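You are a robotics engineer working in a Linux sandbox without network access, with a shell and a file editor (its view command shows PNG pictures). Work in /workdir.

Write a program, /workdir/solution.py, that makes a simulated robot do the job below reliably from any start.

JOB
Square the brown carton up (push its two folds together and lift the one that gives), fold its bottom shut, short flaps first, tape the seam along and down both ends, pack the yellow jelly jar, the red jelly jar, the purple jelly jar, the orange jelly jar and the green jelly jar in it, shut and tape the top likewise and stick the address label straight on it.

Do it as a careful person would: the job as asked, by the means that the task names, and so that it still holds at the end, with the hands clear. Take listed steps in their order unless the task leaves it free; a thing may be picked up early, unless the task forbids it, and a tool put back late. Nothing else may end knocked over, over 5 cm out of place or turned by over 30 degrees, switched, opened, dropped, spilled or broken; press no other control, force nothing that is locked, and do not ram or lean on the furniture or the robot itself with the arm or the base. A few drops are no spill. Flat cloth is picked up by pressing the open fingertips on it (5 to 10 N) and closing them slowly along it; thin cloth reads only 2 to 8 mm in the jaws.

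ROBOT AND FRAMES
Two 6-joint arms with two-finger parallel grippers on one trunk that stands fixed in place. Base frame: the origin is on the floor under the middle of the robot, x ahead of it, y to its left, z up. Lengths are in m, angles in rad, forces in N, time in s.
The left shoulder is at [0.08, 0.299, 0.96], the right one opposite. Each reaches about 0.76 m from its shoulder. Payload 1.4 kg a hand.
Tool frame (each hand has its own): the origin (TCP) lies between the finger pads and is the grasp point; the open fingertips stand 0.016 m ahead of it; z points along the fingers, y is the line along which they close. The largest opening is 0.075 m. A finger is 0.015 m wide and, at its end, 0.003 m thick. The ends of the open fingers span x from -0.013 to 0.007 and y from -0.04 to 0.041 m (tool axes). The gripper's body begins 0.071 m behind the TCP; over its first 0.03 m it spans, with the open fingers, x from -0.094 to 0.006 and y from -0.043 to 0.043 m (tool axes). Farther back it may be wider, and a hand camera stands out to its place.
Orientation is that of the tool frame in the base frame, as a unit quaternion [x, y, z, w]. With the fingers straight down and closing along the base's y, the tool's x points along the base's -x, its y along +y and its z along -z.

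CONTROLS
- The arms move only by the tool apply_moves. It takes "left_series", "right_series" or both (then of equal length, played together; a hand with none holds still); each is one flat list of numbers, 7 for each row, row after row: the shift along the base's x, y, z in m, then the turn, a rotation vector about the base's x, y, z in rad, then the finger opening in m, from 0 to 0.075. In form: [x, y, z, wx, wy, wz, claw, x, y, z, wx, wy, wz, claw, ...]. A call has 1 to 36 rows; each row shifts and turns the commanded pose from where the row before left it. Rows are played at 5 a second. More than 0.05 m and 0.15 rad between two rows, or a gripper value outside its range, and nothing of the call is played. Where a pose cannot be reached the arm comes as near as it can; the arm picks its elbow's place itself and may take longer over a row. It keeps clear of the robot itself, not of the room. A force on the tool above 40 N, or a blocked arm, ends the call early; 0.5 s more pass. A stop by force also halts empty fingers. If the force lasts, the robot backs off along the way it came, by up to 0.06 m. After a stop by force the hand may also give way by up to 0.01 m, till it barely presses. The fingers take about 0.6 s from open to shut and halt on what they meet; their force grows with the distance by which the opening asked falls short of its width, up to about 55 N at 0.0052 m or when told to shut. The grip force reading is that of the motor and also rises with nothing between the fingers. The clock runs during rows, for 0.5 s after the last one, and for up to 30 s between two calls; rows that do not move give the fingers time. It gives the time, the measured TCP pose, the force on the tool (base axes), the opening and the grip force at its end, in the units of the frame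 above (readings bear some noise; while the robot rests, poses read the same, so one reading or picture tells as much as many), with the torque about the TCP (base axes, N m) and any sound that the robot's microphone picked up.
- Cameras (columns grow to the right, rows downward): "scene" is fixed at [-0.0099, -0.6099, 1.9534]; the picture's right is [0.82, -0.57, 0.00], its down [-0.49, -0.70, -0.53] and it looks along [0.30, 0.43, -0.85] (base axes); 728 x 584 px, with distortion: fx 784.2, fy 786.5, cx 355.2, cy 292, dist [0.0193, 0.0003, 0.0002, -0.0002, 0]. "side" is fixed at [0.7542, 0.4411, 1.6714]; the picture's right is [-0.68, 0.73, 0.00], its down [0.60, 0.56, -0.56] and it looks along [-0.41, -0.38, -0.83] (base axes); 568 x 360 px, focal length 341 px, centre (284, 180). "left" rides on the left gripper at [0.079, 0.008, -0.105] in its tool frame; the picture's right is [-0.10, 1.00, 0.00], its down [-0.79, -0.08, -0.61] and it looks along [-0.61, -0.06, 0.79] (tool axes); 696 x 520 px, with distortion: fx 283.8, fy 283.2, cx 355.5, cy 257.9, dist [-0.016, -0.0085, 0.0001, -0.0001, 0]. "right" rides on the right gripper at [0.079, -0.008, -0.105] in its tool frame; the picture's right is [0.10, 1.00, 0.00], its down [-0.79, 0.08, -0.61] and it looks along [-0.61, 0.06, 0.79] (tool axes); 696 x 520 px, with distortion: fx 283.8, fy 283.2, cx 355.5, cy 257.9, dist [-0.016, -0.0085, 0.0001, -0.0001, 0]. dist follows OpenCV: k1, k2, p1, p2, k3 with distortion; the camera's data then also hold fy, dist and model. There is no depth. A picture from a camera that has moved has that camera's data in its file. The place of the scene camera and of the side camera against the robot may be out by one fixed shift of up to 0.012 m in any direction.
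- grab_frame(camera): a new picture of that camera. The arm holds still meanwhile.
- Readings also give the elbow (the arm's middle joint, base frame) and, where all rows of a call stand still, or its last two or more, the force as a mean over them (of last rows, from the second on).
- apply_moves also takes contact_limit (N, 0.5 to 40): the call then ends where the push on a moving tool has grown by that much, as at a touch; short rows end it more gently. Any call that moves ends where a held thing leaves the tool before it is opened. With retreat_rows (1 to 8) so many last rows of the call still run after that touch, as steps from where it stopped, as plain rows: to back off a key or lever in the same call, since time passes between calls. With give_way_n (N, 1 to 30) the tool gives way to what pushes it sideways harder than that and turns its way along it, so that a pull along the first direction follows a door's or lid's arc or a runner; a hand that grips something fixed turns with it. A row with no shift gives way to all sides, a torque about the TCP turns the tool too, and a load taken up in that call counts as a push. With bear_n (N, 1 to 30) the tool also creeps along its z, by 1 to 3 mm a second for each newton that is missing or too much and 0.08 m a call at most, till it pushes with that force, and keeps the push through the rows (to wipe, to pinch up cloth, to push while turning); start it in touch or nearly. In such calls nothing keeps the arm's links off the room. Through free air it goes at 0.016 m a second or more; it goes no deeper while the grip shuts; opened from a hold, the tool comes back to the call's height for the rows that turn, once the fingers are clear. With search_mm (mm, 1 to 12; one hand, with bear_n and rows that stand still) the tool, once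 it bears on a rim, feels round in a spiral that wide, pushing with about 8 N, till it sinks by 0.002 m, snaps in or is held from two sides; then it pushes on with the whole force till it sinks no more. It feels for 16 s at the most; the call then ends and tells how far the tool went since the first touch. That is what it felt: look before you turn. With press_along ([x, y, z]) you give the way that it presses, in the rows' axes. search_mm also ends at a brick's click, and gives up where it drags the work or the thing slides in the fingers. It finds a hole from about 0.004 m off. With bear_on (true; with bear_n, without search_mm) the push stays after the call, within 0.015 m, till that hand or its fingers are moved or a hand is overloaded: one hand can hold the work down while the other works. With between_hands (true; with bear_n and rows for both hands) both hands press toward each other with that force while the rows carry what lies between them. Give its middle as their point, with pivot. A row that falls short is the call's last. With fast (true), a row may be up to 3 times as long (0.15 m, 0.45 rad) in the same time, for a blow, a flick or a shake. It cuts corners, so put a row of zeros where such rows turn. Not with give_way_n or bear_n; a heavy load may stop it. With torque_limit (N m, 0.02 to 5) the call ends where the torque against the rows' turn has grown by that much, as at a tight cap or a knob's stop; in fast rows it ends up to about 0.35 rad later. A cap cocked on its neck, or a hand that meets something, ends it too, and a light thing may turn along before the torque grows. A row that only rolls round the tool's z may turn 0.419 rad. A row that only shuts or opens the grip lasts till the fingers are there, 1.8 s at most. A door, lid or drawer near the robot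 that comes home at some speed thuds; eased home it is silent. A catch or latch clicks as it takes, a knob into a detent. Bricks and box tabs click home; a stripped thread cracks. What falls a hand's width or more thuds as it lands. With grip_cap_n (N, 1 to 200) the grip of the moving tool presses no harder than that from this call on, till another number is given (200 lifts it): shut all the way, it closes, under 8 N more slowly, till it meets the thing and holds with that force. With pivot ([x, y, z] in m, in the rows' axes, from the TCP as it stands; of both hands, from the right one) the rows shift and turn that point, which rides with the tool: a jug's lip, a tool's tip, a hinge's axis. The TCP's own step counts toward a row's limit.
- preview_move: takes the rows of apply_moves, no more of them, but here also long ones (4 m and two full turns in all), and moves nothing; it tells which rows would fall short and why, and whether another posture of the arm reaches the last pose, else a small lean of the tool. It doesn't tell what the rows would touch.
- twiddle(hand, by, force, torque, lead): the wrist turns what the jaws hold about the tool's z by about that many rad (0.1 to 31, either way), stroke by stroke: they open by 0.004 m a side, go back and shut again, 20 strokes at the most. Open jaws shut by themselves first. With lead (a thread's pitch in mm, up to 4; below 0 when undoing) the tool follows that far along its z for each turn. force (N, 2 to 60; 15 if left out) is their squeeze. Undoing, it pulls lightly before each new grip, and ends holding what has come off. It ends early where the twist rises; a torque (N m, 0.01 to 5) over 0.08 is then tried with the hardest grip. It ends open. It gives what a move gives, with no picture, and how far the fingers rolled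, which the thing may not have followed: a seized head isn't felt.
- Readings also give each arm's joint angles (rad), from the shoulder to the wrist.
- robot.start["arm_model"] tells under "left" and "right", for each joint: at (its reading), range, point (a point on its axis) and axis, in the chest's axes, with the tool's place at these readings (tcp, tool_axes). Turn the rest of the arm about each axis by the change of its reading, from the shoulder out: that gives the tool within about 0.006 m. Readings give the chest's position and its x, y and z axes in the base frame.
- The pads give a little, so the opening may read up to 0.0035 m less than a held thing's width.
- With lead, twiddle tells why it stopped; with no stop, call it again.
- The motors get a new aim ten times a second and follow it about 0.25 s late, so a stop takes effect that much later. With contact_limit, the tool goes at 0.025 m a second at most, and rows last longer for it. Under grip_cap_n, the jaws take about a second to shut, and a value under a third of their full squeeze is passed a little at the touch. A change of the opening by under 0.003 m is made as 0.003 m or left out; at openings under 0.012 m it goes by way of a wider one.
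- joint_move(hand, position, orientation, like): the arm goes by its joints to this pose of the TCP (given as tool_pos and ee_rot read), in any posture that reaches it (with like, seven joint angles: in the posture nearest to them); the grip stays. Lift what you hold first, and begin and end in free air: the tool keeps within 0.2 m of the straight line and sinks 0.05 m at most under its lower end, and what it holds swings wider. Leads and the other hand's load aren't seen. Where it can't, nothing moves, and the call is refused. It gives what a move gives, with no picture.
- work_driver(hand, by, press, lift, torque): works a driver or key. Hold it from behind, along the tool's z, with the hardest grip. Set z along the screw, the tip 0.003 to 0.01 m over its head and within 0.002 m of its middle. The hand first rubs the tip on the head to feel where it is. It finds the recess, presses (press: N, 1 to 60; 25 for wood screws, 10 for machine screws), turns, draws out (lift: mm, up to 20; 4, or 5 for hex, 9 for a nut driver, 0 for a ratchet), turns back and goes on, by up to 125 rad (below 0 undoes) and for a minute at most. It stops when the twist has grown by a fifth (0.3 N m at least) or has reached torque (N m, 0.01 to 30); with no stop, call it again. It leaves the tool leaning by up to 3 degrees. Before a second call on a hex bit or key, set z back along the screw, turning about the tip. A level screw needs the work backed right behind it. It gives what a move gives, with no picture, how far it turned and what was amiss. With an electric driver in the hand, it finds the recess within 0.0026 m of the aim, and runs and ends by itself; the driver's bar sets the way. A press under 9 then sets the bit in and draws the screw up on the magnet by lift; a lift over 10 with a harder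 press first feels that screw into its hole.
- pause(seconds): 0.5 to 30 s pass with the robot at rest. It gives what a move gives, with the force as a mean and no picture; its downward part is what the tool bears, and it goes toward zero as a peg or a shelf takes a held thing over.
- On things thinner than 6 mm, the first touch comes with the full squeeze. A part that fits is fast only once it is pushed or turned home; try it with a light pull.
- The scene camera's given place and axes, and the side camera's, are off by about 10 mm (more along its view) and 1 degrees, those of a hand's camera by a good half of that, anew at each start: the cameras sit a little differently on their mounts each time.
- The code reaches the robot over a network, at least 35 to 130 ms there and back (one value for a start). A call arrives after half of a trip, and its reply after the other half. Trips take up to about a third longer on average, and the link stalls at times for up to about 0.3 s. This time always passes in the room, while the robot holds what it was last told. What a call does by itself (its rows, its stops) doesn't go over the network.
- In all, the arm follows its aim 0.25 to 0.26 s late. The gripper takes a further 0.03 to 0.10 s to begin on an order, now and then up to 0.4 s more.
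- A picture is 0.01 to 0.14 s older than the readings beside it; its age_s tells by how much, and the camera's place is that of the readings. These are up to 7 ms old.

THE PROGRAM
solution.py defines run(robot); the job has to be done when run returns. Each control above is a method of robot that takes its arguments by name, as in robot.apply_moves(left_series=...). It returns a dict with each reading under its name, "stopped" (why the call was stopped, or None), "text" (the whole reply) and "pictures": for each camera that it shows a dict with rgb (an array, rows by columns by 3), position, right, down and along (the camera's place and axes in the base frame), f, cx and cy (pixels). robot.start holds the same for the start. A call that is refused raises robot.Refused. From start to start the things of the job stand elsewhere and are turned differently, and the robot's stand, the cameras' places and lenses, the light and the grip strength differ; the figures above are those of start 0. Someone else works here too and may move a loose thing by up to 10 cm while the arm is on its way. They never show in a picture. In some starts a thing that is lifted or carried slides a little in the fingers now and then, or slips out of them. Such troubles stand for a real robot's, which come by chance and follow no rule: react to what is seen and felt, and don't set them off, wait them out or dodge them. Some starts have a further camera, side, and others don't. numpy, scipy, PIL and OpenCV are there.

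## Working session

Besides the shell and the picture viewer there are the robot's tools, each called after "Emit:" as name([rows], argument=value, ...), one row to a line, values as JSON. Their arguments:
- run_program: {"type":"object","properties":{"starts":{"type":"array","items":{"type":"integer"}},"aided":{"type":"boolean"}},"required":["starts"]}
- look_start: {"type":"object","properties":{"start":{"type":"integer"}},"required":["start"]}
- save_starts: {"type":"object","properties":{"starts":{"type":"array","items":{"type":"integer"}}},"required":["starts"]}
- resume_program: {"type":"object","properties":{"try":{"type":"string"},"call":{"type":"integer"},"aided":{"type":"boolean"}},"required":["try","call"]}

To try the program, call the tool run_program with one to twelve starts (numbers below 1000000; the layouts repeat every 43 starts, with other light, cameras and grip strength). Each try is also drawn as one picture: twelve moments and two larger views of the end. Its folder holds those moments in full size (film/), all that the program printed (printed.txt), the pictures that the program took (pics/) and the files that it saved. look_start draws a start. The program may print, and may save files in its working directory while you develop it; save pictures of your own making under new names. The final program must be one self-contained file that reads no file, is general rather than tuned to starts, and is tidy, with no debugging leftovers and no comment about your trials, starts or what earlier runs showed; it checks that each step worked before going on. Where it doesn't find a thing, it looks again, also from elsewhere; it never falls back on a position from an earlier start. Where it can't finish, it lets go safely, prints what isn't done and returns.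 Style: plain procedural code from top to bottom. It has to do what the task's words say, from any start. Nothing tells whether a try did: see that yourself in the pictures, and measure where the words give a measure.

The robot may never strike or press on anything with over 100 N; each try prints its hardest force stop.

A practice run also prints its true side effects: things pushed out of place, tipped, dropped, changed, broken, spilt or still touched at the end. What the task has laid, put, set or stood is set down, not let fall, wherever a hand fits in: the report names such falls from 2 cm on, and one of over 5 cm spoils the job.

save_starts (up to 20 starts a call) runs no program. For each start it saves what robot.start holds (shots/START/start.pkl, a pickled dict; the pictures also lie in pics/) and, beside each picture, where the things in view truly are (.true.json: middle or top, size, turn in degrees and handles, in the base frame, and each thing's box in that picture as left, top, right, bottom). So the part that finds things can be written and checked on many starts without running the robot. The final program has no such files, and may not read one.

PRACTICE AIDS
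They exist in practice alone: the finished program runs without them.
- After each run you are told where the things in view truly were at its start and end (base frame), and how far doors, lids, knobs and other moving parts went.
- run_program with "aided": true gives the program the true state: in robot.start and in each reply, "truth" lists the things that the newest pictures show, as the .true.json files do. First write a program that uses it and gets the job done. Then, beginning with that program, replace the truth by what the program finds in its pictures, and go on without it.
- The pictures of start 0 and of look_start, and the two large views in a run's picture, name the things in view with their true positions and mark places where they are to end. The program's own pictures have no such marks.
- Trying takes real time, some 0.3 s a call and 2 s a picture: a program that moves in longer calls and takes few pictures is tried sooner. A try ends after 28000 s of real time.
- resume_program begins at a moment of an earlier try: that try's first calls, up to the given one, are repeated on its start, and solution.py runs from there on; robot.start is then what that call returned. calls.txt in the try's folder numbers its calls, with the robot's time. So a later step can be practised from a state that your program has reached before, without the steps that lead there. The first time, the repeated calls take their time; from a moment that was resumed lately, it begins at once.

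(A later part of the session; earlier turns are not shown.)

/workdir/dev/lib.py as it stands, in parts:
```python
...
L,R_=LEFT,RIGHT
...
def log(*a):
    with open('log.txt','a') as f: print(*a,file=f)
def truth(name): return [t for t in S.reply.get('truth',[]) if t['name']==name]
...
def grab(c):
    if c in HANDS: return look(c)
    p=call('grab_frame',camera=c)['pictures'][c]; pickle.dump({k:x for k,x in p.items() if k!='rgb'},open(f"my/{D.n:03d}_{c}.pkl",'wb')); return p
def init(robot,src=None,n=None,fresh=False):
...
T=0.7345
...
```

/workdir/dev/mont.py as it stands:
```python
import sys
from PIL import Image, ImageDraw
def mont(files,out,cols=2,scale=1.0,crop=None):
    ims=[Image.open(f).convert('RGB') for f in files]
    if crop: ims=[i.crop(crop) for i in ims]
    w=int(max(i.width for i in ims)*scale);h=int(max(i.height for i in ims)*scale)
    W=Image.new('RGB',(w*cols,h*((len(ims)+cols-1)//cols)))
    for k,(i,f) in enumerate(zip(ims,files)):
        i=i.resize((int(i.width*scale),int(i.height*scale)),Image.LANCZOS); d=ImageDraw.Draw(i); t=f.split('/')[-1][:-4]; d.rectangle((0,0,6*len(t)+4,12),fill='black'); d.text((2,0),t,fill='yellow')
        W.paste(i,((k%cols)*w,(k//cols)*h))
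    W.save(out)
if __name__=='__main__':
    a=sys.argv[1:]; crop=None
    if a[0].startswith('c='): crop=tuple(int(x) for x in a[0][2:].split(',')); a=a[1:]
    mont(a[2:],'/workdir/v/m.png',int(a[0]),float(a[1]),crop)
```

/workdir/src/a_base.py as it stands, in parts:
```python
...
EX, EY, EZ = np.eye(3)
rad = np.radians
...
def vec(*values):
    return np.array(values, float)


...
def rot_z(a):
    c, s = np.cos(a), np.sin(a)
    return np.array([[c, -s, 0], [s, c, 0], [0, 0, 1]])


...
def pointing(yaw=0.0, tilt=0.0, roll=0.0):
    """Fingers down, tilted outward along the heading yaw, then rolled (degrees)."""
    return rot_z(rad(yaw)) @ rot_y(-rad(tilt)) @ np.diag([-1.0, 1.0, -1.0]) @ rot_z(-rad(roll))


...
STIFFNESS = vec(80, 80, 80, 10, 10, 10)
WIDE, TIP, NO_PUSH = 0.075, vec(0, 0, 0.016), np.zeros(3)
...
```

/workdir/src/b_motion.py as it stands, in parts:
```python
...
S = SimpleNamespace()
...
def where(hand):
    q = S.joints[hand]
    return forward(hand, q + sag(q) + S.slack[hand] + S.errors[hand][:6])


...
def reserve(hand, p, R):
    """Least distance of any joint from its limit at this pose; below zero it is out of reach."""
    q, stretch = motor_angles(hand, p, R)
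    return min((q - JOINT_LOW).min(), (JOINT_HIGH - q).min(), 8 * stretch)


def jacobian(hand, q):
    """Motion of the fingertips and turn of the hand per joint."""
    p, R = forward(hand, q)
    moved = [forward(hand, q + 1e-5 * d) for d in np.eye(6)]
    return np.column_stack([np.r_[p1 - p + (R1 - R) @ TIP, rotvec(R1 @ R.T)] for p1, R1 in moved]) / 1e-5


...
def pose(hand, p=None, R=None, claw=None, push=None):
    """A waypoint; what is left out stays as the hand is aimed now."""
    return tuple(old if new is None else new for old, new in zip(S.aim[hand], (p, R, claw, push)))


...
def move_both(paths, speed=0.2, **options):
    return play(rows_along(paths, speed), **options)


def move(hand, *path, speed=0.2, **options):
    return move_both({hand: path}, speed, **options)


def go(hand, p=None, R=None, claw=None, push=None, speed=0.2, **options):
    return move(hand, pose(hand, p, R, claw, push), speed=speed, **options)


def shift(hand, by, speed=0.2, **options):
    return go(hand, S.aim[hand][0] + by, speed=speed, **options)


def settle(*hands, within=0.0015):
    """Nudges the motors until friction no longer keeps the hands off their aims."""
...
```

```bash
cd /workdir && cat src/a_base.py src/b_motion.py dev/lib.py
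```

```text
from types import SimpleNamespace

import cv2
import numpy as np
from scipy import ndimage
from scipy.linalg import block_diag
from scipy.optimize import least_squares
from scipy.sparse import coo_matrix
from scipy.sparse.csgraph import connected_components
from scipy.spatial.transform import Rotation

LEFT, RIGHT = "left", "right"
HANDS = (LEFT, RIGHT)
SIDE = {LEFT: 1.0, RIGHT: -1.0}
EX, EY, EZ = np.eye(3)
rad = np.radians


# ---------------------------------------------------------------- small geometry

def vec(*values):
    return np.array(values, float)


def unit(v):
    return np.asarray(v, float) / np.linalg.norm(v)


def turn(rotvec):
    return Rotation.from_rotvec(rotvec).as_matrix()


def rotvec(R):
    return Rotation.from_matrix(R).as_rotvec()


def rot_x(a):
    c, s = np.cos(a), np.sin(a)
    return np.array([[1, 0, 0], [0, c, -s], [0, s, c]])


def rot_y(a):
    c, s = np.cos(a), np.sin(a)
    return np.array([[c, 0, s], [0, 1, 0], [-s, 0, c]])


def rot_z(a):
    c, s = np.cos(a), np.sin(a)
    return np.array([[c, -s, 0], [s, c, 0], [0, 0, 1]])


def tool_axes(z, x):
    """Tool orientation with the fingers along z and the camera's side toward x."""
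    z = unit(z)
    x = unit(np.asarray(x, float) - z * np.dot(x, z))
    return np.column_stack([x, np.cross(z, x), z])


def pointing(yaw=0.0, tilt=0.0, roll=0.0):
    """Fingers down, tilted outward along the heading yaw, then rolled (degrees)."""
    return rot_z(rad(yaw)) @ rot_y(-rad(tilt)) @ np.diag([-1.0, 1.0, -1.0]) @ rot_z(-rad(roll))


# ---------------------------------------------------------------- arm kinematics
# Joints: base yaw, shoulder, elbow, wrist pitch, wrist yaw, roll.

ARM_BASE = {LEFT: vec(0.06, 0.3, 0.96), RIGHT: vec(0.06, -0.3, 0.96)}
SHOULDER, UPPER_ARM, FOREARM, WRIST = 0.02, 0.264, vec(0.245, 0, 0.06), 0.074
WRIST_TO_TCP = vec(0.044, 0, 0.1663)
TOOL_AT_ZERO = rot_y(np.pi / 2)
JOINT_LOW = vec(-2.5, -1.536, 0.035, -1.536, -1.536, -2.059)
JOINT_HIGH = vec(2.5, 2.059, 3.054, 1.536, 1.536, 2.059)
BACKLASH = rad([0.135, 0, 0, 0, 0.03, 0.035])
STIFFNESS = vec(80, 80, 80, 10, 10, 10)
WIDE, TIP, NO_PUSH = 0.075, vec(0, 0, 0.016), np.zeros(3)


def forward(hand, q):
    A = rot_z(q[0])
    p = ARM_BASE[hand] + A[:, 0] * SHOULDER
    A = A @ rot_y(q[1])
    p = p + A[:, 2] * UPPER_ARM
    A = A @ rot_y(q[2] - np.pi / 2)
    p = p + A @ FOREARM
    A = A @ rot_y(q[3])
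    R = A @ rot_z(q[4]) @ rot_x(q[5]) @ TOOL_AT_ZERO
    return p + A[:, 0] * WRIST + R @ WRIST_TO_TCP, R


def inverse(hand, p, R):
    """Joint angles for a pose, and by how much the arm could still stretch."""
    w = p - R @ WRIST_TO_TCP - ARM_BASE[hand]
    yaw = np.arctan2(w[1], w[0])
    M = rot_z(-yaw) @ R @ TOOL_AT_ZERO.T
    side = np.arcsin(np.clip(M[1, 0], -1, 1))
    pitch = (np.arctan2(-M[2, 0], M[0, 0]) + np.pi / 2) % (2 * np.pi) - np.pi / 2
    N = (rot_y(pitch) @ rot_z(side)).T @ M
    out = np.hypot(w[0], w[1]) - WRIST * np.cos(pitch) - SHOULDER
    up = w[2] + WRIST * np.sin(pitch)
    a, b, d = UPPER_ARM, np.linalg.norm(FOREARM), np.hypot(out, up)
    shoulder = np.pi / 2 - np.arctan2(up, out) - np.arccos(np.clip((a * a + d * d - b * b) / (2 * a * d), -1, 1))
    elbow = np.arccos(np.clip((d * d - a * a - b * b) / (2 * a * b), -1, 1)) + np.arctan2(FOREARM[2], FOREARM[0])
    q = vec(yaw, shoulder, elbow, pitch - shoulder - elbow + np.pi / 2, side, np.arctan2(N[2, 1], N[1, 1]))
    return q, a + b - d


def joint_readings(hand, reply):
    j, s = reply[hand + "_joint angles"], SIDE[hand]
    return vec(-s * j[0], j[1], j[3], j[4], s * (j[5] - np.pi / 2), -s * j[6])


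def sag(q):
    """How far the links hang behind their motors under the arm's own weight."""
    forearm = q[1] + q[2] - np.pi / 2
    pitch = forearm + q[3]
    on_yaw = -0.48 * np.sin(pitch) * np.sin(q[4])
    on_pitch = np.cos(pitch) * (1.14 + 0.48 * np.cos(q[4]))
    on_elbow = on_pitch + 20.3 * (rot_y(forearm) @ FOREARM)[0]
    on_shoulder = on_elbow + 8.5 * np.sin(q[1])
    return rad([0, 0.3 + 0.03 * on_shoulder, 0.15 + 0.025 * on_elbow, 0.25 * on_pitch + 0.15 * np.tanh(on_pitch / 0.03),
                0.65 * on_yaw + 0.06 * np.tanh(on_yaw / 0.03), 0])


# ---------------------------------------------------------------- cameras

def lens(picture):
    K = np.array([[picture["f"], 0, picture["cx"]], [0, picture.get("fy", picture["f"]), picture["cy"]], [0, 0, 1]])
    return K, np.array(picture.get("dist", np.zeros(5)), float)


def camera_axes(picture):
    return Rotation.from_matrix(np.column_stack([picture["right"], picture["down"], picture["along"]])).as_matrix()


def normalised(picture, pixels):
    K, dist = lens(picture)
    xy = cv2.undistortPoints(np.asarray(pixels, float).reshape(-1, 1, 2), K, dist).reshape(-1, 2)
    return np.column_stack([xy, np.ones(len(xy))])


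def features(picture):
    grey = cv2.createCLAHE(2.0, (6, 6)).apply(cv2.cvtColor(picture["rgb"], cv2.COLOR_RGB2GRAY))
    mask = np.full(grey.shape, 255, np.uint8)
    fingers = np.array([[-105, -55], [-55, -55], [-60, 100], [50, 100], [45, -55], [95, -55],
                        [235, 110], [205, 400], [-235, 400], [-255, 110]])
    cv2.fillPoly(mask, [(fingers * picture["f"] / 284 + [picture["cx"], picture["cy"]]).astype(np.int32)], 0)
    points, descriptors = cv2.SIFT_create(1800, contrastThreshold=0.02).detectAndCompute(grey, mask)
    if len(points) < 10:
        return np.zeros((0, 3)), np.zeros((0, 128), np.float32)
    return normalised(picture, [k.pt for k in points]), np.sqrt(descriptors / descriptors.sum(1, keepdims=True))


def matches(a, b):
    """Index pairs of the features that two pictures share and that fit one rigid motion."""
    if min(len(a[0]), len(b[0])) < 10:
        return []
    likeness = a[1] @ b[1].T
    rows, best = np.arange(len(likeness)), likeness.argmax(1)
    mutual = likeness.argmax(0)[best] == rows
    first = likeness[rows, best].copy()
    likeness[rows, best] = 0
    keep = np.flatnonzero(mutual & (1 - first < 0.6 * (1 - likeness.max(1))))
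    if len(keep) < 15:
        return []
    _, fits = cv2.findEssentialMat(a[0][keep, :2], b[0][best[keep], :2], np.eye(3), cv2.RANSAC, 0.999, 0.003, 400)
    if fits is None or fits.sum() < 12:
        return []
    return [(k, best[k]) for k in keep[fits[:, 0] > 0]]


def tracks(views):
    """For each feature seen in several views: its ray in each view, and which views show it."""
    found = [features(v) for v in views]
    first = np.cumsum([0] + [len(f[0]) for f in found])
    links = np.array([(first[i] + a, first[j] + b) for i in range(len(views)) for j in range(i)
                      for a, b in matches(found[i], found[j])], int).reshape(-1, 2)
    count, track = connected_components(coo_matrix((np.ones(len(links)), links.T), (first[-1], first[-1])), False)
    view = np.repeat(np.arange(len(views)), np.diff(first))
    rays, seen = np.ones((count, len(views), 3)), np.zeros((count, len(views)), int)
    rays[track, view] = np.vstack([f[0] for f in found])
    np.add.at(seen, (track, view), 1)
    keep = (seen.max(1) == 1) & (seen.sum(1) >= 2)
    return rays[keep], seen[keep] > 0


def hand_camera_pose(view, errors):
    """True place and axes of a hand's camera, given that arm's twelve errors."""
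    q = view["joints"]
    p, R = forward(view["hand"], q + sag(q) + view["slack"] + errors[:6])
    return p + R @ (view["mount"][0] + errors[6:9]), R @ turn(errors[9:12]) @ view["mount"][1]


def solve_errors(views):
    """Bundle adjustment: the joint offsets and camera mounts under which all shared features line up."""
    n = len(views)
    rays, seen = tracks(views)
    spread = np.r_[np.tile(np.r_[rad([2, 0.2, 0.2, 4, 4, 3]), [0.004] * 3, rad([0.5] * 3)], 2),
                   np.tile([0.0003] * 3 + [0.001] * 3, n)]

    def poses(x):
        out = [hand_camera_pose(v, x[:12] if v["hand"] == LEFT else x[12:24]) for v in views]
        own = x[24:].reshape(n, 6)
        return np.array([c for c, _ in out]) + own[:, :3], turn(own[:, 3:]) @ np.array([A for _, A in out])

    x = np.zeros(len(spread))
    for step, scale in enumerate(np.repeat([20, 8, 3, 1.5, 1.0, 0.7, 0.7], 4)):
        place, axes = poses(x)
        if step <= 16 and step % 4 == 0:
            d = np.einsum("nij,pnj->pni", axes, rays / np.linalg.norm(rays, axis=2, keepdims=True))
            across = (np.eye(3) - d[..., None] * d[..., None, :]) * seen[..., None, None]
            points = np.linalg.solve(across.sum(1) + 1e-9 * np.eye(3), (across @ place[..., None]).sum(1))[..., 0]
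        offset = points[:, None] - place
        local = np.einsum("nji,pnj->pni", axes, offset)
        depth = np.maximum(local[..., 2:], 0.05)
        miss = 284 * (local[..., :2] / depth - rays[..., :2])
        size = np.linalg.norm(miss, axis=2)
        ahead = ~(seen & (local[..., 2] < 0.08)).any(1, keepdims=True)
        w = seen * ahead / np.hypot(scale, size)
        by_point = 284 * (w[..., None] / depth)[..., None] * (
            axes.transpose(0, 2, 1)[:, :2] - (local[..., :2] / depth)[..., None] * axes[:, None, :, 2])
        by_pose = np.concatenate([-by_point, np.cross(by_point, offset[:, :, None])], 3)
        miss *= w[..., None]
        slack = np.linalg.inv(np.einsum("pnki,pnkj->pij", by_point, by_point) + 0.25 * np.eye(3))
        shared = np.einsum("pnki,pnkj->pnij", by_pose, by_point).reshape(len(rays), 6 * n, 3)
        pull = np.einsum("pnki,pnk->pi", by_point, miss)
        H = block_diag(*np.einsum("pnki,pnkj->nij", by_pose, by_pose)) - np.tensordot(shared @ slack, shared, ([0, 2], [0, 2]))
        g = np.einsum("pnki,pnk->ni", by_pose, miss).ravel() - np.einsum("pai,pi->a", shared @ slack, pull)
        chain = np.eye(6 * n, len(x), 24)
        for k in range(24):
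            p, A = poses(x + 1e-5 * (np.arange(len(x)) == k))
            chain[:, k] = np.column_stack([p - place, rotvec(A @ axes.transpose(0, 2, 1))]).ravel() / 1e-5
        H = chain.T @ H @ chain + np.diag(spread ** -2)
        dx = -np.linalg.solve(H, chain.T @ g + x / spread ** 2)
        x += dx
        points -= np.einsum("pij,pj->pi", slack, pull + np.einsum("pai,a->pi", shared, chain @ dx))
    fits = seen & ahead & (size < 1.0)
    return {LEFT: x[:12], RIGHT: x[12:24]}, np.linalg.inv(H)[:24, :24], points[fits.sum(1) >= 3]


# ---------------------------------------------------------------- moving the arms
# Poses are given as they truly are; the arm's errors are taken out on the way to the robot.

S = SimpleNamespace()


class Trouble(Exception):
    """A step did not work."""


def begin(robot):
    S.robot, S.reply = robot, robot.start
    S.errors = {h: np.zeros(12) for h in HANDS}
    S.joints = {h: joint_readings(h, S.reply) for h in HANDS}
    S.slack = {h: np.zeros(6) for h in HANDS}
    S.trim = {h: np.zeros(6) for h in HANDS}
    S.command = {h: read_pose(h) for h in HANDS}
    S.aim = {h: (*where(h), min(opening(h), WIDE), NO_PUSH) for h in HANDS}


def call(name, **arguments):
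    reply = getattr(S.robot, name)(**arguments)
    S.reply = {**S.reply, **reply} if name == "grab_frame" else reply
    for h in HANDS:
        q = joint_readings(h, S.reply)
        S.slack[h] = np.clip(S.slack[h] - (q - S.joints[h]), -BACKLASH, BACKLASH)
        S.joints[h] = q
    return reply


def read_pose(hand):
    return np.array(S.reply[hand + "_tool_pos"]), Rotation.from_quat(S.reply[hand + "_ee_rot"]).as_matrix()


def where(hand):
    q = S.joints[hand]
    return forward(hand, q + sag(q) + S.slack[hand] + S.errors[hand][:6])


def opening(hand):
    return S.reply[hand + "_opening"]


def force(hand):
    return np.array(S.reply.get(hand + "_mean force", S.reply[hand + "_ft_force"]))


def motor_angles(hand, p, R):
    q, stretch = inverse(hand, p, R)
    return q - sag(q) - S.errors[hand][:6], stretch


def reserve(hand, p, R):
    """Least distance of any joint from its limit at this pose; below zero it is out of reach."""
    q, stretch = motor_angles(hand, p, R)
    return min((q - JOINT_LOW).min(), (JOINT_HIGH - q).min(), 8 * stretch)


def jacobian(hand, q):
    """Motion of the fingertips and turn of the hand per joint."""
    p, R = forward(hand, q)
    moved = [forward(hand, q + 1e-5 * d) for d in np.eye(6)]
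    return np.column_stack([np.r_[p1 - p + (R1 - R) @ TIP, rotvec(R1 @ R.T)] for p1, R1 in moved]) / 1e-5


def command_for(hand, p, R, push):
    """The pose to command so that the soft arm rests at p, R while it exerts push."""
    q = motor_angles(hand, p, R)[0]
    if push.any():
        q = q + jacobian(hand, q)[:len(push)].T @ push / STIFFNESS
    return forward(hand, np.clip(q + S.trim[hand], JOINT_LOW, JOINT_HIGH))


def pose(hand, p=None, R=None, claw=None, push=None):
    """A waypoint; what is left out stays as the hand is aimed now."""
    return tuple(old if new is None else new for old, new in zip(S.aim[hand], (p, R, claw, push)))


def blend(a, b, share):
    return a[0] + share * (b[0] - a[0]), turn(share * rotvec(b[1] @ a[1].T)) @ a[1]


def between(a, b, share):
    return *blend(a, b, share), b[2], a[3] + share * (b[3] - a[3])


def rows_along(paths, speed):
    """Rows for hands that pass their waypoints together, at speed m/s."""
    rows, last = {h: [] for h in paths}, {h: S.aim[h] for h in paths}
    for k in range(max(map(len, paths.values()))):
        goal = {h: path[min(k, len(path) - 1)] for h, path in paths.items()}
        count = max(max(np.linalg.norm(goal[h][0] - last[h][0]) / (speed / 5), np.linalg.norm(goal[h][3] - last[h][3]) / 3,
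                        np.linalg.norm(rotvec(goal[h][1] @ last[h][1].T)) / min(0.13, 0.05 + speed / 2)) for h in paths)
        count = max(1, int(np.ceil(count - 1e-6)))
        for h in paths:
            rows[h] += [between(last[h], goal[h], (i + 1) / count) for i in range(count)]
        last = goal
    return rows


def play(rows, **options):
    """Plays the rows and tells why they were stopped, or None."""
    for first in range(0, len(next(iter(rows.values()))), 36):
        series, commands = {}, {}
        for h in rows:
            commands[h], numbers = [S.command[h]], []
            for p, R, claw, push in rows[h][first:first + 36]:
                (p0, R0), (p1, R1) = commands[h][-1], command_for(h, p, R, push)
                share = 1 / max(1, np.linalg.norm(p1 - p0) / 0.049, np.linalg.norm(rotvec(R1 @ R0.T)) / 0.148)
                shift, spin = share * (p1 - p0), share * rotvec(R1 @ R0.T)
                commands[h].append((p0 + shift, turn(spin) @ R0))
                numbers += [*shift, *spin, np.clip(claw, 0, WIDE)]
            series[h + "_series"] = [float(v) for v in numbers]
        stopped = call("apply_moves", **series, **options)["stopped"]
        for h in rows:
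            aims = [S.aim[h]] + rows[h][first:first + 36]
            S.command[h], S.aim[h] = commands[h][-1], aims[-1]
            if stopped:
                places = np.array([c[0] for c in commands[h]])
                along = np.linspace(0, len(places) - 1.001, 20 * len(places))
                fine = np.column_stack([np.interp(along, np.arange(len(places)), column) for column in places.T])
                k, share = divmod(along[np.linalg.norm(fine - read_pose(h)[0], axis=1).argmin()], 1)
                S.command[h] = blend(commands[h][int(k)], commands[h][int(k) + 1], share)
                S.aim[h] = between(aims[int(k)], aims[int(k) + 1], share)
        if stopped:
            return stopped
    return None


def move_both(paths, speed=0.2, **options):
    return play(rows_along(paths, speed), **options)


def move(hand, *path, speed=0.2, **options):
    return move_both({hand: path}, speed, **options)


def go(hand, p=None, R=None, claw=None, push=None, speed=0.2, **options):
    return move(hand, pose(hand, p, R, claw, push), speed=speed, **options)


def shift(hand, by, speed=0.2, **options):
    return go(hand, S.aim[hand][0] + by, speed=speed, **options)


def settle(*hands, within=0.0015):
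    """Nudges the motors until friction no longer keeps the hands off their aims."""
    for _ in range(4):
        off = [h for h in hands if np.linalg.norm(where(h)[0] - S.aim[h][0]) > within]
        if not off:
            return
        for h in off:
            miss = motor_angles(h, *S.aim[h][:2])[0] - S.slack[h] - S.joints[h]
            S.trim[h] = np.clip(S.trim[h] + 0.8 * miss, -0.08, 0.08)
        move_both({h: [S.aim[h]] * 2 for h in off})


def anchor(hand):
    """In free air: makes the robot's commanded pose known again."""
    S.trim[hand] = np.zeros(6)
    S.command[hand] = p, R = command_for(hand, *S.aim[hand][:2], S.aim[hand][3])
    call("joint_move", hand=hand, position=p.tolist(), orientation=Rotation.from_matrix(R).as_quat().tolist())


def look(hand, picture=None):
    """A picture of a hand's camera with what is needed to place it."""
    view = dict(picture or call("grab_frame", camera=hand)["pictures"][hand])
    p, R = forward(hand, S.joints[hand])
    view.update(hand=hand, joints=S.joints[hand], slack=S.slack[hand],
                mount=(R.T @ (view["position"] - p), R.T @ camera_axes(view)))
    return place_view(view)


def place_view(view):
    view["place"], view["axes"] = hand_camera_pose(view, S.errors[view["hand"]])
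    return view


# x, y, z of the left hand, its tilt outward, its lean and its roll; the right hand mirrors them.
SURVEY = [(0.29, 0.42, 1.00, -8, 0, -35), (0.29, 0.44, 0.95, 25, -15, 10), (0.43, 0.34, 1.04, 30, -15, -50),
          (0.35, 0.24, 0.95, 35, -35, -90), (0.39, 0.15, 0.97, 10, -30, -70), (0.47, 0.20, 1.02, 27, -5, 80),
          (0.37, 0.27, 0.93, 25, -10, 70), (0.24, 0.23, 0.95, 50, 25, 80), (0.30, 0.22, 1.02, 5, 10, 0)]


def survey_pose(hand, x, y, z, tilt, lean, roll):
    s = SIDE[hand]
    R = rot_z(np.arctan2(s * (y - 0.3), x - 0.06)) @ rot_y(-rad(tilt)) @ rot_x(rad(s * lean)) @ pointing() @ rot_z(rad(s * roll))
    return vec(x, s * y, z), R, WIDE, NO_PUSH


def calibrate():
    """Looks over the table from many sides and learns the arms' errors from the pictures."""
    views = [look(h, S.robot.start["pictures"][h]) for h in HANDS]
    for entry in SURVEY:
        move_both({h: [survey_pose(h, *entry)] * 2 for h in HANDS})
        views += [look(h) for h in HANDS]
    S.errors, S.doubt, S.points = solve_errors(views)
    S.aim = {h: (*where(h), WIDE, NO_PUSH) for h in HANDS}
    return [place_view(v) for v in views]
# dev harness: production parts + logging, resume, cached calibration
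import glob,os,json,pickle,sys,hashlib,time
for _f in sorted(glob.glob('/workdir/src/*.py')): exec(compile(open(_f).read(),_f,'exec'))
from PIL import Image
np.set_printoptions(precision=3,suppress=True,linewidth=200)
L,R_=LEFT,RIGHT
class D: n=0; hist={}; tag=''; quiet=False
def log(*a):
    with open('log.txt','a') as f: print(*a,file=f)
def truth(name): return [t for t in S.reply.get('truth',[]) if t['name']==name]
def tsum():
    o=[]
    for t in S.reply.get('truth',[]):
        n=t['name']
        if n=='brown carton': o.append(f"C{t['centre']} y{t['yaw']:.0f} t{t['tilt']}".replace(', ',' '))
        elif 'now' in t: o.append(''.join(w[0] for w in n.split()[2:4])+f":{t['now']:.0f}")
    return ' '.join(sorted(o))
def snap():
    D.hist[D.n]=pickle.dumps({k:v for k,v in vars(S).items() if k not in('robot','reply','views')})
    with open('hist.pkl','ab') as f: pickle.dump((D.n,D.hist[D.n]),f)
_call,_play,_look,_anchor=call,play,look,anchor
def call(name,**a):
    snap(); r=_call(name,**a); D.n+=1
    if name=='grab_frame':
        p=r['pictures'][a['camera']]; os.makedirs('my',exist_ok=True); Image.fromarray(p['rgb']).save(f"my/{D.n:03d}_{a['camera']}.png")
    return r
def show(hs,tag=''):
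    r=S.reply; out=f"#{D.n} [{r['time_s']:.0f}] {tag} "
    for h in hs:
        p,R=where(h); c,Rc=S.aim[h][:2]
        out+=f"{h[0].upper()}{p} e{((p-c)*1000).round().astype(int)} r{np.degrees(np.linalg.norm(rotvec(R@Rc.T))):.0f} F{np.round(force(h)).astype(int)} o{opening(h)*1000:.0f} g{r[h+'_gripper_force']:.0f} "
    if r['stopped']: out+=' STOP '+str(r['stopped'])[:80]
    for k in r:
        if 'reach' in k or 'sound' in k or 'hear' in k: out+=f' {k[:24]}:{str(r[k])[:90]}'
    log(' '.join(out.split()).replace('[ ','['),tsum())
def play(rows,**kw):
    for h,v in rows.items():
        m=min(v,key=lambda w:reserve(h,*w[:2]))
        if reserve(h,*m[:2])<0: log('  !reserve',h,round(reserve(h,*m[:2]),2),motor_angles(h,*m[:2])[0].round(2))
    r=_play(rows,**kw)
    pickle.dump((D.n,S.command,{k:v for k,v in S.reply.items() if k!='pictures'}),open('replies.pkl','ab'))
    if not D.quiet or r: show(rows,sys._getframe(2).f_code.co_name[:6] if sys._getframe(2).f_code.co_name not in('move','run') else '')
    return r
def look(hand,picture=None):
    v=_look(hand,picture)
    if picture is None: pickle.dump({k:x for k,x in v.items() if k!='rgb'},open(f"my/{D.n:03d}_{hand}.pkl",'wb'))
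    return v
def grab(c):
    if c in HANDS: return look(c)
    p=call('grab_frame',camera=c)['pictures'][c]; pickle.dump({k:x for k,x in p.items() if k!='rgb'},open(f"my/{D.n:03d}_{c}.pkl",'wb')); return p
def init(robot,src=None,n=None,fresh=False):
    begin(robot); D.n=0; D.hist={}
    if src:
        src=glob.glob(f'/workdir/runs/{src}*')[0]; f=open(src+'/hist.pkl','rb')
        try:
            while 1: k,v=pickle.load(f); D.hist[k]=v
        except EOFError: pass
        with open('hist.pkl','wb') as g:
            for k in D.hist:
                if k<n: pickle.dump((k,D.hist[k]),g)
        vars(S).update(pickle.loads(D.hist[n])); D.n=n; S.views=pickle.load(open(S.cache,'rb'))[3]; return
    key=hashlib.md5(repr([robot.start['left_tool_pos'],robot.start['right_tool_pos'],robot.start['pictures']['left']['f']]).encode()).hexdigest()[:8]
    os.makedirs('/workdir/cache',exist_ok=True); S.cache=f'/workdir/cache/{key}.pkl'; log(os.getcwd(),key)
    if os.path.exists(S.cache) and not fresh:
        S.errors,S.doubt,S.points,S.views=pickle.load(open(S.cache,'rb')); S.aim={h:(*where(h),WIDE,NO_PUSH) for h in HANDS}
    else:
        D.quiet=True; S.views=calibrate(); D.quiet=False; pickle.dump((S.errors,S.doubt,S.points,S.views),open(S.cache,'wb'))
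        for h in HANDS: log(h,np.degrees(S.errors[h][:6]).round(2),(S.errors[h][6:9]*1000).round(1),np.degrees(S.errors[h][9:]).round(2),len(S.points))
def tip(p,R,off=(0,0,0.016)): return np.array(p)-R@np.array(off)
T=0.7345
def main(f):
    def run(robot):
        try: f(robot)
        except BaseException:
            import traceback; log(traceback.format_exc()[-900:])
        finally: snap()
    return run
```

```bash
cd /workdir && cat solution.py last.sh dev/ortho.py lay.py; ls runs | tail -5; ls runs/024*/ runs/024*/my; cat shots/17/pics/*scene*.true.json | head -c 5000
```

```text
import sys; sys.path.insert(0,'/workdir/dev')
from lib import *
def camto(h,c,target,up):
    v=S.views[0 if h==L else 1]; m,A=v['mount']
    z=unit(np.array(target)-c); best=None
    for a in range(0,360,10):
        x=unit(np.cross(z,[np.cos(rad(a)),np.sin(rad(a)),0.01])); C=np.column_stack([x,np.cross(z,x),z])@rot_x(rad(-up)); R=C@A.T; p=c-R@m
        s=min(reserve(h,p,R),0.3)-abs(rotvec(R@S.aim[h][1].T)).sum()*0.02
        if (p+R@TIP)[2]>0.805 and (best is None or s>best[0]): best=(s,p,R)
    log(best[0]); go(h,best[1],best[2],0.075); look(h)
@main
def run(robot):
    init(robot)
    for c,t in (((0.49,-0.30,0.99),(0.50,-0.30,0.77)),((0.60,-0.30,0.97),(0.59,-0.30,0.77)),((0.58,-0.15,0.93),(0.59,-0.30,0.77)),((0.55,-0.45,0.95),(0.59,-0.30,0.77)),((0.42,-0.45,0.93),(0.45,-0.31,0.77)),((0.40,-0.2,0.93),(0.45,-0.31,0.77))):
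        camto(R_,np.array(c),t,10)
#!/bin/bash
# usage: last.sh cols scale [crop] : prints the log of the newest run, montage of its pictures
R=$(ls -d /workdir/runs/* | sort -V | tail -1); echo $R; cat $R/log.txt | cut -c1-${W:-260} | tail -${N:-60}; rm -f /workdir/v/m.png
[ -n "$1" ] && python3 /workdir/dev/mont.py $3 $1 $2 $R/my/*.png
import sys; sys.path.insert(0,'/workdir/dev')
from lib import *
from PIL import ImageDraw
def load(f):
    f=f[:-4] if f[-4]=='.' else f
    v=pickle.load(open(f+'.pkl','rb')); v['rgb']=np.array(Image.open(f+'.png'))
    if 'place' not in v: v['place']=np.array(v['position']); v['axes']=camera_axes(v)
    return v
def proj(v,X):
    K,d=lens(v); c=(np.asarray(X,float).reshape(-1,3)-v['place'])@v['axes']; z=np.maximum(c[:,2],1e-3)
    x,y=c[:,0]/z,c[:,1]/z; r2=np.minimum(x*x+y*y,3); k=1+d[0]*r2+d[1]*r2*r2+d[4]*r2**3
    return np.c_[K[0,0]*(x*k+2*d[2]*x*y+d[3]*(r2+2*x*x))+K[0,2],K[1,1]*(y*k+d[2]*(r2+2*y*y)+2*d[3]*x*y)+K[1,2]]
def ortho(v,o,a,b,ra,rb,res=0.0005,grid=0.02):
    # picture: columns along a, rows along b
    A,B=np.meshgrid(np.arange(ra[0],ra[1],res),np.arange(rb[0],rb[1],res)); X=np.array(o)+A[...,None]*np.array(a)+B[...,None]*np.array(b)
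    uv=proj(v,X).astype(np.float32).reshape(*A.shape,2); im=Image.fromarray(cv2.remap(v['rgb'],uv[...,0],uv[...,1],cv2.INTER_CUBIC)); d=ImageDraw.Draw(im)
    if grid:
        for x in np.arange(np.ceil(ra[0]/grid)*grid,ra[1],grid):
            d.text(((x-ra[0])/res-8,0),'%d'%round(x*1000),fill='blue')
            for y in np.arange(np.ceil(rb[0]/grid)*grid,rb[1],grid): c=((x-ra[0])/res,(y-rb[0])/res); d.ellipse((c[0]-1,c[1]-1,c[0]+1,c[1]+1),fill='blue')
        for y in np.arange(np.ceil(rb[0]/grid)*grid,rb[1],grid): d.text((0,(y-rb[0])/res-5),'%d'%round(y*1000),fill='blue')
    return np.array(im)
def save(ims,cols=1):
    h=max(i.shape[0] for i in ims); w=max(i.shape[1] for i in ims); W=np.zeros((h*((len(ims)+cols-1)//cols),w*cols,3),np.uint8)
    for k,i in enumerate(ims): W[k//cols*h:k//cols*h+i.shape[0],k%cols*w:k%cols*w+i.shape[1]]=i if i.ndim==3 else i[...,None]
    Image.fromarray(W).save('/workdir/v/m.png')
def newest(): return sorted(glob.glob('/workdir/runs/*'))[-1]
import json,glob,pickle,numpy as np
def things(s):
    T={}
    for f in glob.glob(f'/workdir/shots/{s}/pics/*.true.json'):
        for t in json.load(open(f))['things']:
            T[(t['name'],tuple(t.get('centre',t.get('top'))))]=t
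    return list(T.values())
if __name__=='__main__':
  names=set()
  for s in range(43):
    T=things(s)
    d=pickle.load(open(f'shots/{s}/start.pkl','rb'))
    g=lambda n:[t for t in T if t['name']==n]
    f=lambda n:' '.join('(%.2f,%.2f,%d)'%(*(t.get('centre') or t.get('top'))[:2],t['yaw']) for t in g(n))
    names|={t['name'] for t in T}
    print(s,'C',f('brown carton') or 'i'+f('brown carton inside'),'G',f('red tape gun'),'L',f('address label'),'J',' '.join('(%.2f,%.2f)'%tuple(t['centre'][:2]) for t in g('jelly jar')),'S' if 'side' in d['pictures'] else '-', d['pictures']['scene']['position'].round(1), 'z',g('jelly jar')[0]['foot_top_z'][0])
  print(names)
020_start17
021_start17
022_start17
023_start17
024_start17
runs/024_start17/:
calls.txt
film
film.png
hist.pkl
log.txt
my
pics
printed.txt
replies.pkl
solution.py

runs/024_start17/my:
002_right.pkl
002_right.png
004_right.pkl
004_right.png
006_right.pkl
006_right.png
008_right.pkl
008_right.png
010_right.pkl
010_right.png
012_right.pkl
012_right.png
{"time_s": 0.0, "things": [{"name": "brown carton", "centre": [0.445, 0.085, 0.742], "size": [0.22, 0.101, 0.004], "yaw": -90.0, "tilt": 0, "foot_top_z": [0.74, 0.743]}, {"name": "jelly jar", "centre": [0.331, 0.439, 0.772], "size": [0.05, 0.05, 0.065], "yaw": 65.0, "tilt": 0, "foot_top_z": [0.74, 0.805], "box": [262, 172, 283, 200]}, {"name": "brown carton inside", "top": [0.4, 0.085, 0.818], "size": [0.208, 0.138], "yaw": -90.0}, {"name": "jelly jar", "centre": [0.409, 0.342, 0.772], "size": [0.05, 0.05, 0.065], "yaw": -115.0, "tilt": 0, "foot_top_z": [0.74, 0.805], "box": [300, 186, 319, 214]}, {"name": "jelly jar", "centre": [0.426, 0.441, 0.772], "size": [0.05, 0.05, 0.065], "yaw": -154.0, "tilt": 0, "foot_top_z": [0.74, 0.805], "box": [296, 163, 314, 190]}, {"name":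 "jelly jar", "centre": [0.51, -0.43, 0.772], "size": [0.05, 0.05, 0.065], "yaw": -110.0, "tilt": 0, "foot_top_z": [0.74, 0.805], "box": [470, 428, 503, 466]}, {"name": "jelly jar", "centre": [0.369, -0.496, 0.772], "size": [0.05, 0.05, 0.065], "yaw": 27.0, "tilt": 0, "foot_top_z": [0.74, 0.805], "box": [418, 492, 451, 532]}, {"name": "address label", "centre": [0.54, 0.305, 0.815], "size": [0.076, 0.114, 0.0], "yaw": -90.0, "tilt": 0, "foot_top_z": [0.814, 0.816], "box": [334, 172, 384, 200]}, {"name": "red tape gun", "centre": [0.489, -0.303, 0.769], "size": [0.307, 0.125, 0.058], "yaw": 5.0, "tilt": 0, "foot_top_z": [0.74, 0.798], "handles": [[0.397, -0.328, 0.769]], "box": [444, 367, 527, 416]}, {"name": "parcel twine", "centre": [0.61, -0.49, 0.778], "size": [0.068, 0.068, 0.075], "yaw": -90.0, "tilt": 0, "foot_top_z": [0.74, 0.815], "box": [527, 432, 579, 483]}, {"name": "brown carton right bottom flap", "centre": [0.36, -0.1, 0.744], "handles": [[0.33, -0.076, 0.744]], "moves": "turns", "axis": [0.0, 1.0, -0.03], "pivot": [0.398, -0.1, 0.744], "now": -0.0, "shut_open": [90.0, 0.0]}, {"name": "gift tag box", "centre": [0.57, 0.535, 0.755], "size": [0.06, 0.09, 0.03], "yaw": -82.0, "tilt": 0, "foot_top_z": [0.74, 0.77], "box": [323, 140, 358, 167]}, {"name": "brown carton right wall", "centre": [0.445, -0.1, 0.744], "moves": "turns", "axis": [-1.0, 0.0, 0.0], "pivot": [0.445, -0.025, 0.743], "now": 2.0, "shut_open": [90.0, 0.0]}, {"name": "brown carton back bottom flap", "centre": [0.356, -0.065, 0.751], "handles": [[0.326, -0.101, 0.751]], "moves": "turns", "axis": [0.0, -1.0, 0.0], "pivot": [0.394, -0.065, 0.751], "now": 0.0, "shut_open": [90.0, 0.0], "box": [312, 286, 349, 303]}, {"name": "brown carton back wall", "centre": [0.445, -0.065, 0.751], "moves": "turns",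 "axis": [-1.0, 0.0, 0.0], "pivot": [0.445, -0.175, 0.749], "now": 178.0, "shut_open": [90.0, 0.0], "box": [341, 274, 400, 314]}, {"name": "label feeder", "centre": [0.566, 0.305, 0.777], "size": [0.12, 0.118, 0.075], "yaw": -90.0, "tilt": 0, "foot_top_z": [0.74, 0.815], "box": [341, 166, 396, 222]}]}
```

Emit:
look_start(start=17)

```text
time_s: 0.0
left_tool_pos: [0.2233, 0.5062, 0.9694]
left_ee_rot: [-0.001, 1.0, 0.01, 0.002]
left_ft_force: [0.0, 0.3, 0.6]
left_torque: [0.01, 0.0, -0.02]
left_opening: 0.075
left_gripper_force: 0.0
left_joint angles: [-0.777, 0.063, 0.0, 1.801, 1.262, 1.583, -0.775]
left_elbow: [0.0859, 0.326, 1.2229]
right_tool_pos: [0.2932, -0.4161, 0.9671]
right_ee_rot: [0.004, 1.0, -0.007, 0.002]
right_ft_force: [0.7, 0.0, 0.2]
right_torque: [0.03, -0.02, 0.0]
right_opening: 0.075
right_gripper_force: 0.0
right_joint angles: [-0.391, 0.101, 0.0, 1.77, 1.26, 1.581, -0.386]
right_elbow: [0.1032, -0.3181, 1.223]
chest position: [-0.0001, -0.0001, 0.96]
chest axes: [[1.0, 0.0, 0.0], [0.0, 1.0, 0.0], [0.0, 0.0, 1.0]]
pictures: runs/025_start17/pics/000_scene.png, runs/025_start17/pics/000_right.png, runs/025_start17/pics/000_left.png, runs/025_start17/pics/000_side.png
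```

View /workdir/runs/025_start17/pics/000_scene.png

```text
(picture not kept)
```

```bash
cd /workdir && python3 dev/mont.py 3 0.75 runs/024_start17/my/*.png; cat dev/mont.py
```

```text
import sys
from PIL import Image, ImageDraw
def mont(files,out,cols=2,scale=1.0,crop=None):
    ims=[Image.open(f).convert('RGB') for f in files]
    if crop: ims=[i.crop(crop) for i in ims]
    w=int(max(i.width for i in ims)*scale);h=int(max(i.height for i in ims)*scale)
    W=Image.new('RGB',(w*cols,h*((len(ims)+cols-1)//cols)))
    for k,(i,f) in enumerate(zip(ims,files)):
        i=i.resize((int(i.width*scale),int(i.height*scale)),Image.LANCZOS); d=ImageDraw.Draw(i); t=f.split('/')[-1][:-4]; d.rectangle((0,0,6*len(t)+4,12),fill='black'); d.text((2,0),t,fill='yellow')
        W.paste(i,((k%cols)*w,(k//cols)*h))
    W.save(out)
if __name__=='__main__':
    a=sys.argv[1:]; crop=None
    if a[0].startswith('c='): crop=tuple(int(x) for x in a[0][2:].split(',')); a=a[1:]
    mont(a[2:],'/workdir/v/m.png',int(a[0]),float(a[1]),crop)
```

View /workdir/v/m.png

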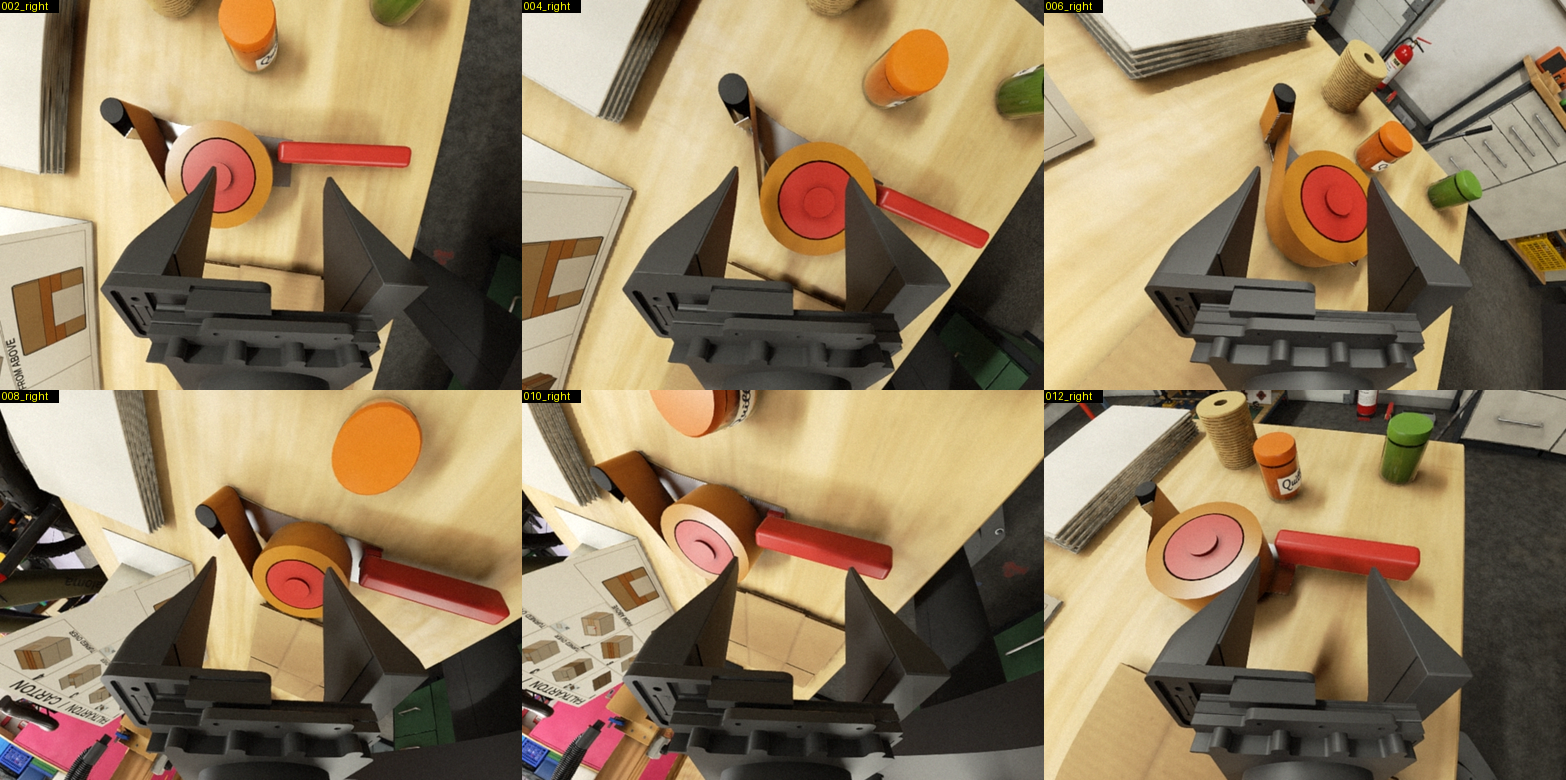

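```bash
cd /workdir && cat > dev/gunk.py <<'EOF'
import sys; sys.path.insert(0,'/workdir/dev')
from lib import *
S.errors={h:np.zeros(12) for h in HANDS}
def gun_axes(d,n,phi):
    c,s=np.cos(rad(phi)),np.sin(rad(phi)); h=d*c+n*s; u=n*c-d*s
    return np.column_stack([-h,u,np.cross(n,d)])
def grip(tilt,back=0.19,flip=False):
    # tool pose in the gun frame (origin roller centre)
    return vec(-back,0.025,0.0),pointing(180 if flip else 0,tilt,0)
def tool(g,p,G): return p+G@g[0],G@g[1]
if __name__=='__main__':
  for tilt in (0,25,45):
    print('grip tilt',tilt)
    g=grip(tilt)
    for c in ((0.42,0.0),(0.42,-0.15)):
      print(' centre',c)
      for az in range(0,360,30):
        d=vec(np.cos(rad(az)),np.sin(rad(az)),0); row=''
        for phi in range(10,150,10):
            r=min(reserve(R_,*tool(g,vec(*c,T+0.12)+s*d,gun_axes(d,EZ,phi))) for s in (-0.12,0,0.12))
            row+=' #' if r>0.1 else ' +' if r>0 else ' .'
        if '#' in row or '+' in row: print('   az %3d'%az,row)
EOF
python3 dev/gunk.py
```

```text
grip tilt 0
 centre (0.42, 0.0)
   az  90  + # . . . . . . . . . . . .
 centre (0.42, -0.15)
   az  60  . + . . . . . . . . . . . .
grip tilt 25
 centre (0.42, 0.0)
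   az  60  . . . . . . . . . # # # # +
   az 210  + # # # # # . . . . . . . .
 centre (0.42, -0.15)
   az  30  . . . . . . . . . . . . . +
   az 180  . . + # # # # # . . . . . .
grip tilt 45
 centre (0.42, 0.0)
   az  30  . . . . . . . . . . . . + +
   az  60  . . . . . . . . . + # # # +
   az 210  . + # # # # . . . . . . . .
 centre (0.42, -0.15)
   az  30  . . . . . . . . . . + + + +
   az 180  . . . + # # # # . . . . . .
```

```bash
cd /workdir && cat > /tmp/q.py <<'EOF'
import sys; sys.path.insert(0,'/workdir/dev')
from gunk import *
for tilt in (25,45):
    print('grip tilt',tilt)
    g=grip(tilt)
    for c in ((0.42,-0.1),):
      for az in range(0,360,15):
        d=vec(np.cos(rad(az)),np.sin(rad(az)),0); row=''
        for phi in range(10,170,10):
            r=min(reserve(R_,*tool(g,vec(*c,T+0.025)+s*d,gun_axes(d,EZ,phi))) for s in (-0.05,0,0.05))
            row+=' #' if r>0.1 else ' +' if r>0 else ' .'
        if '#' in row or '+' in row: print('   az %3d'%az,row)
EOF
python3 /tmp/q.py
```

```text
grip tilt 25
   az  30  . . . . . . . . . . # # # # # #
   az  45  . . . . . . . . # # # # # # # #
   az  60  . . . . . . # # # # # + . . . .
   az 180  . . . . # # # # # # . . . . . .
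   az 195  . # # # # # # # + . . . . . . .
   az 210  # # # # # # . . . . . . . . . .
grip tilt 45
   az   0  . . . . . . . . . . . . + + . .
   az  15  . . . . . . . . . . # # # # # #
   az  30  . . . . . . . . . # # # # # # #
   az  45  . . . . . . . . # # # # # . . .
   az  60  . . . . . . . # # # # + . . . .
   az 180  . . . . # # # # # # . . . . . .
   az 195  . . . # # # # # # . . . . . . .
   az 210  + # # # # # # + . . . . . . . .
   az 225  + # # # # # . . . . . . . . . .
```

```bash
cd /workdir && cat >> dev/lib.py <<'EOF'
def gun_axes(d,n,phi):
    c,s=np.cos(rad(phi)),np.sin(rad(phi)); h=d*c+n*s; u=n*c-d*s
    return np.column_stack([-h,u,np.cross(n,d)])
def azv(az): return vec(np.cos(rad(az)),np.sin(rad(az)),0)
def gpose(p,G,push=NO_PUSH):
    P,R=p+G@S.grip[0],G@S.grip[1]
    w=np.r_[push,np.cross(p-(P+R@TIP),push)]
    return P,R,0.0,w
def gwhere():
    P,R=where(R_); G=R@S.grip[1].T; return P-G@S.grip[0],G
def tgun():
    t=truth('red tape gun'); return t and (t[0]['centre'],t[0]['yaw'],t[0]['tilt'],t[0].get('handles'))
EOF
python3 - <<'EOF'
import re
s=open('/workdir/src/b_motion.py').read()
s=s.replace('WIDE, TIP','WIDE, TIP').replace("q = q + jacobian(hand, q)[:len(push)].T @ push / STIFFNESS","q = q + jacobian(hand, q).T @ push / STIFFNESS")
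s=s.replace('''    return tuple(old if new is None else new for old, new in zip(S.aim[hand], (p, R, claw, push)))''','''    if push is not None and len(push) == 3:
        push = np.r_[push, 0, 0, 0]
    return tuple(old if new is None else new for old, new in zip(S.aim[hand], (p, R, claw, push)))''')
open('/workdir/src/b_motion.py','w').write(s)
s=open('/workdir/src/a_base.py').read()
s=s.replace("vec(0, 0, 0.016), np.zeros(3)","vec(0, 0, 0.016), np.zeros(6)")
open('/workdir/src/a_base.py','w').write(s)
s=open('/workdir/dev/lib.py').read()
s=s.replace("def gpose(p,G,push=NO_PUSH):","def gpose(p,G,push=np.zeros(3)):")
open('/workdir/dev/lib.py','w').write(s)
EOF
cat > solution.py <<'EOF'
import sys; sys.path.insert(0,'/workdir/dev')
from lib import *
@main
def run(robot):
    init(robot)
    R=pointing(7,25,0); p=vec(0.4449,-0.3149,T+0.033)
    move_both({R_:[pose(R_,p-R[:,2]*0.08,R,0.05)],L:[pose(L,vec(0.40,0.05,0.90),pointing(-80,40,0),0.075)]})
    go(R_,p,speed=0.1); settle(R_); log(tgun()); grab(R_)
    go(R_,claw=0.0); move(R_,pose(R_),pose(R_)); log(tgun())
    P,R=where(R_); G=rot_z(rad(7)); c=vec(0.6532,-0.3208,T+0.03); S.grip=(G.T@(P-c),G.T@R); log(S.grip[0])
    shift(R_,vec(0,0,0.08),speed=0.1); move(R_,pose(R_),pose(R_),pose(R_)); grab(R_); grab(L); log(tgun(),S.reply['right_torque'])
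    log({k:v for k,v in S.reply.items() if k not in('pictures','truth','text')})
    move_both({R_:[gpose(vec(0.55,-0.2,T+0.13),gun_axes(azv(45),EZ,160)),gpose(vec(0.38,-0.13,T+0.08),gun_axes(azv(45),EZ,100))],L:[pose(L,vec(0.40,0.13,0.85),pointing(-90,25,0),0.0)]}); grab(R_); grab(L); grab('side'); log(tgun())
EOF
```

```text
(no output)
```

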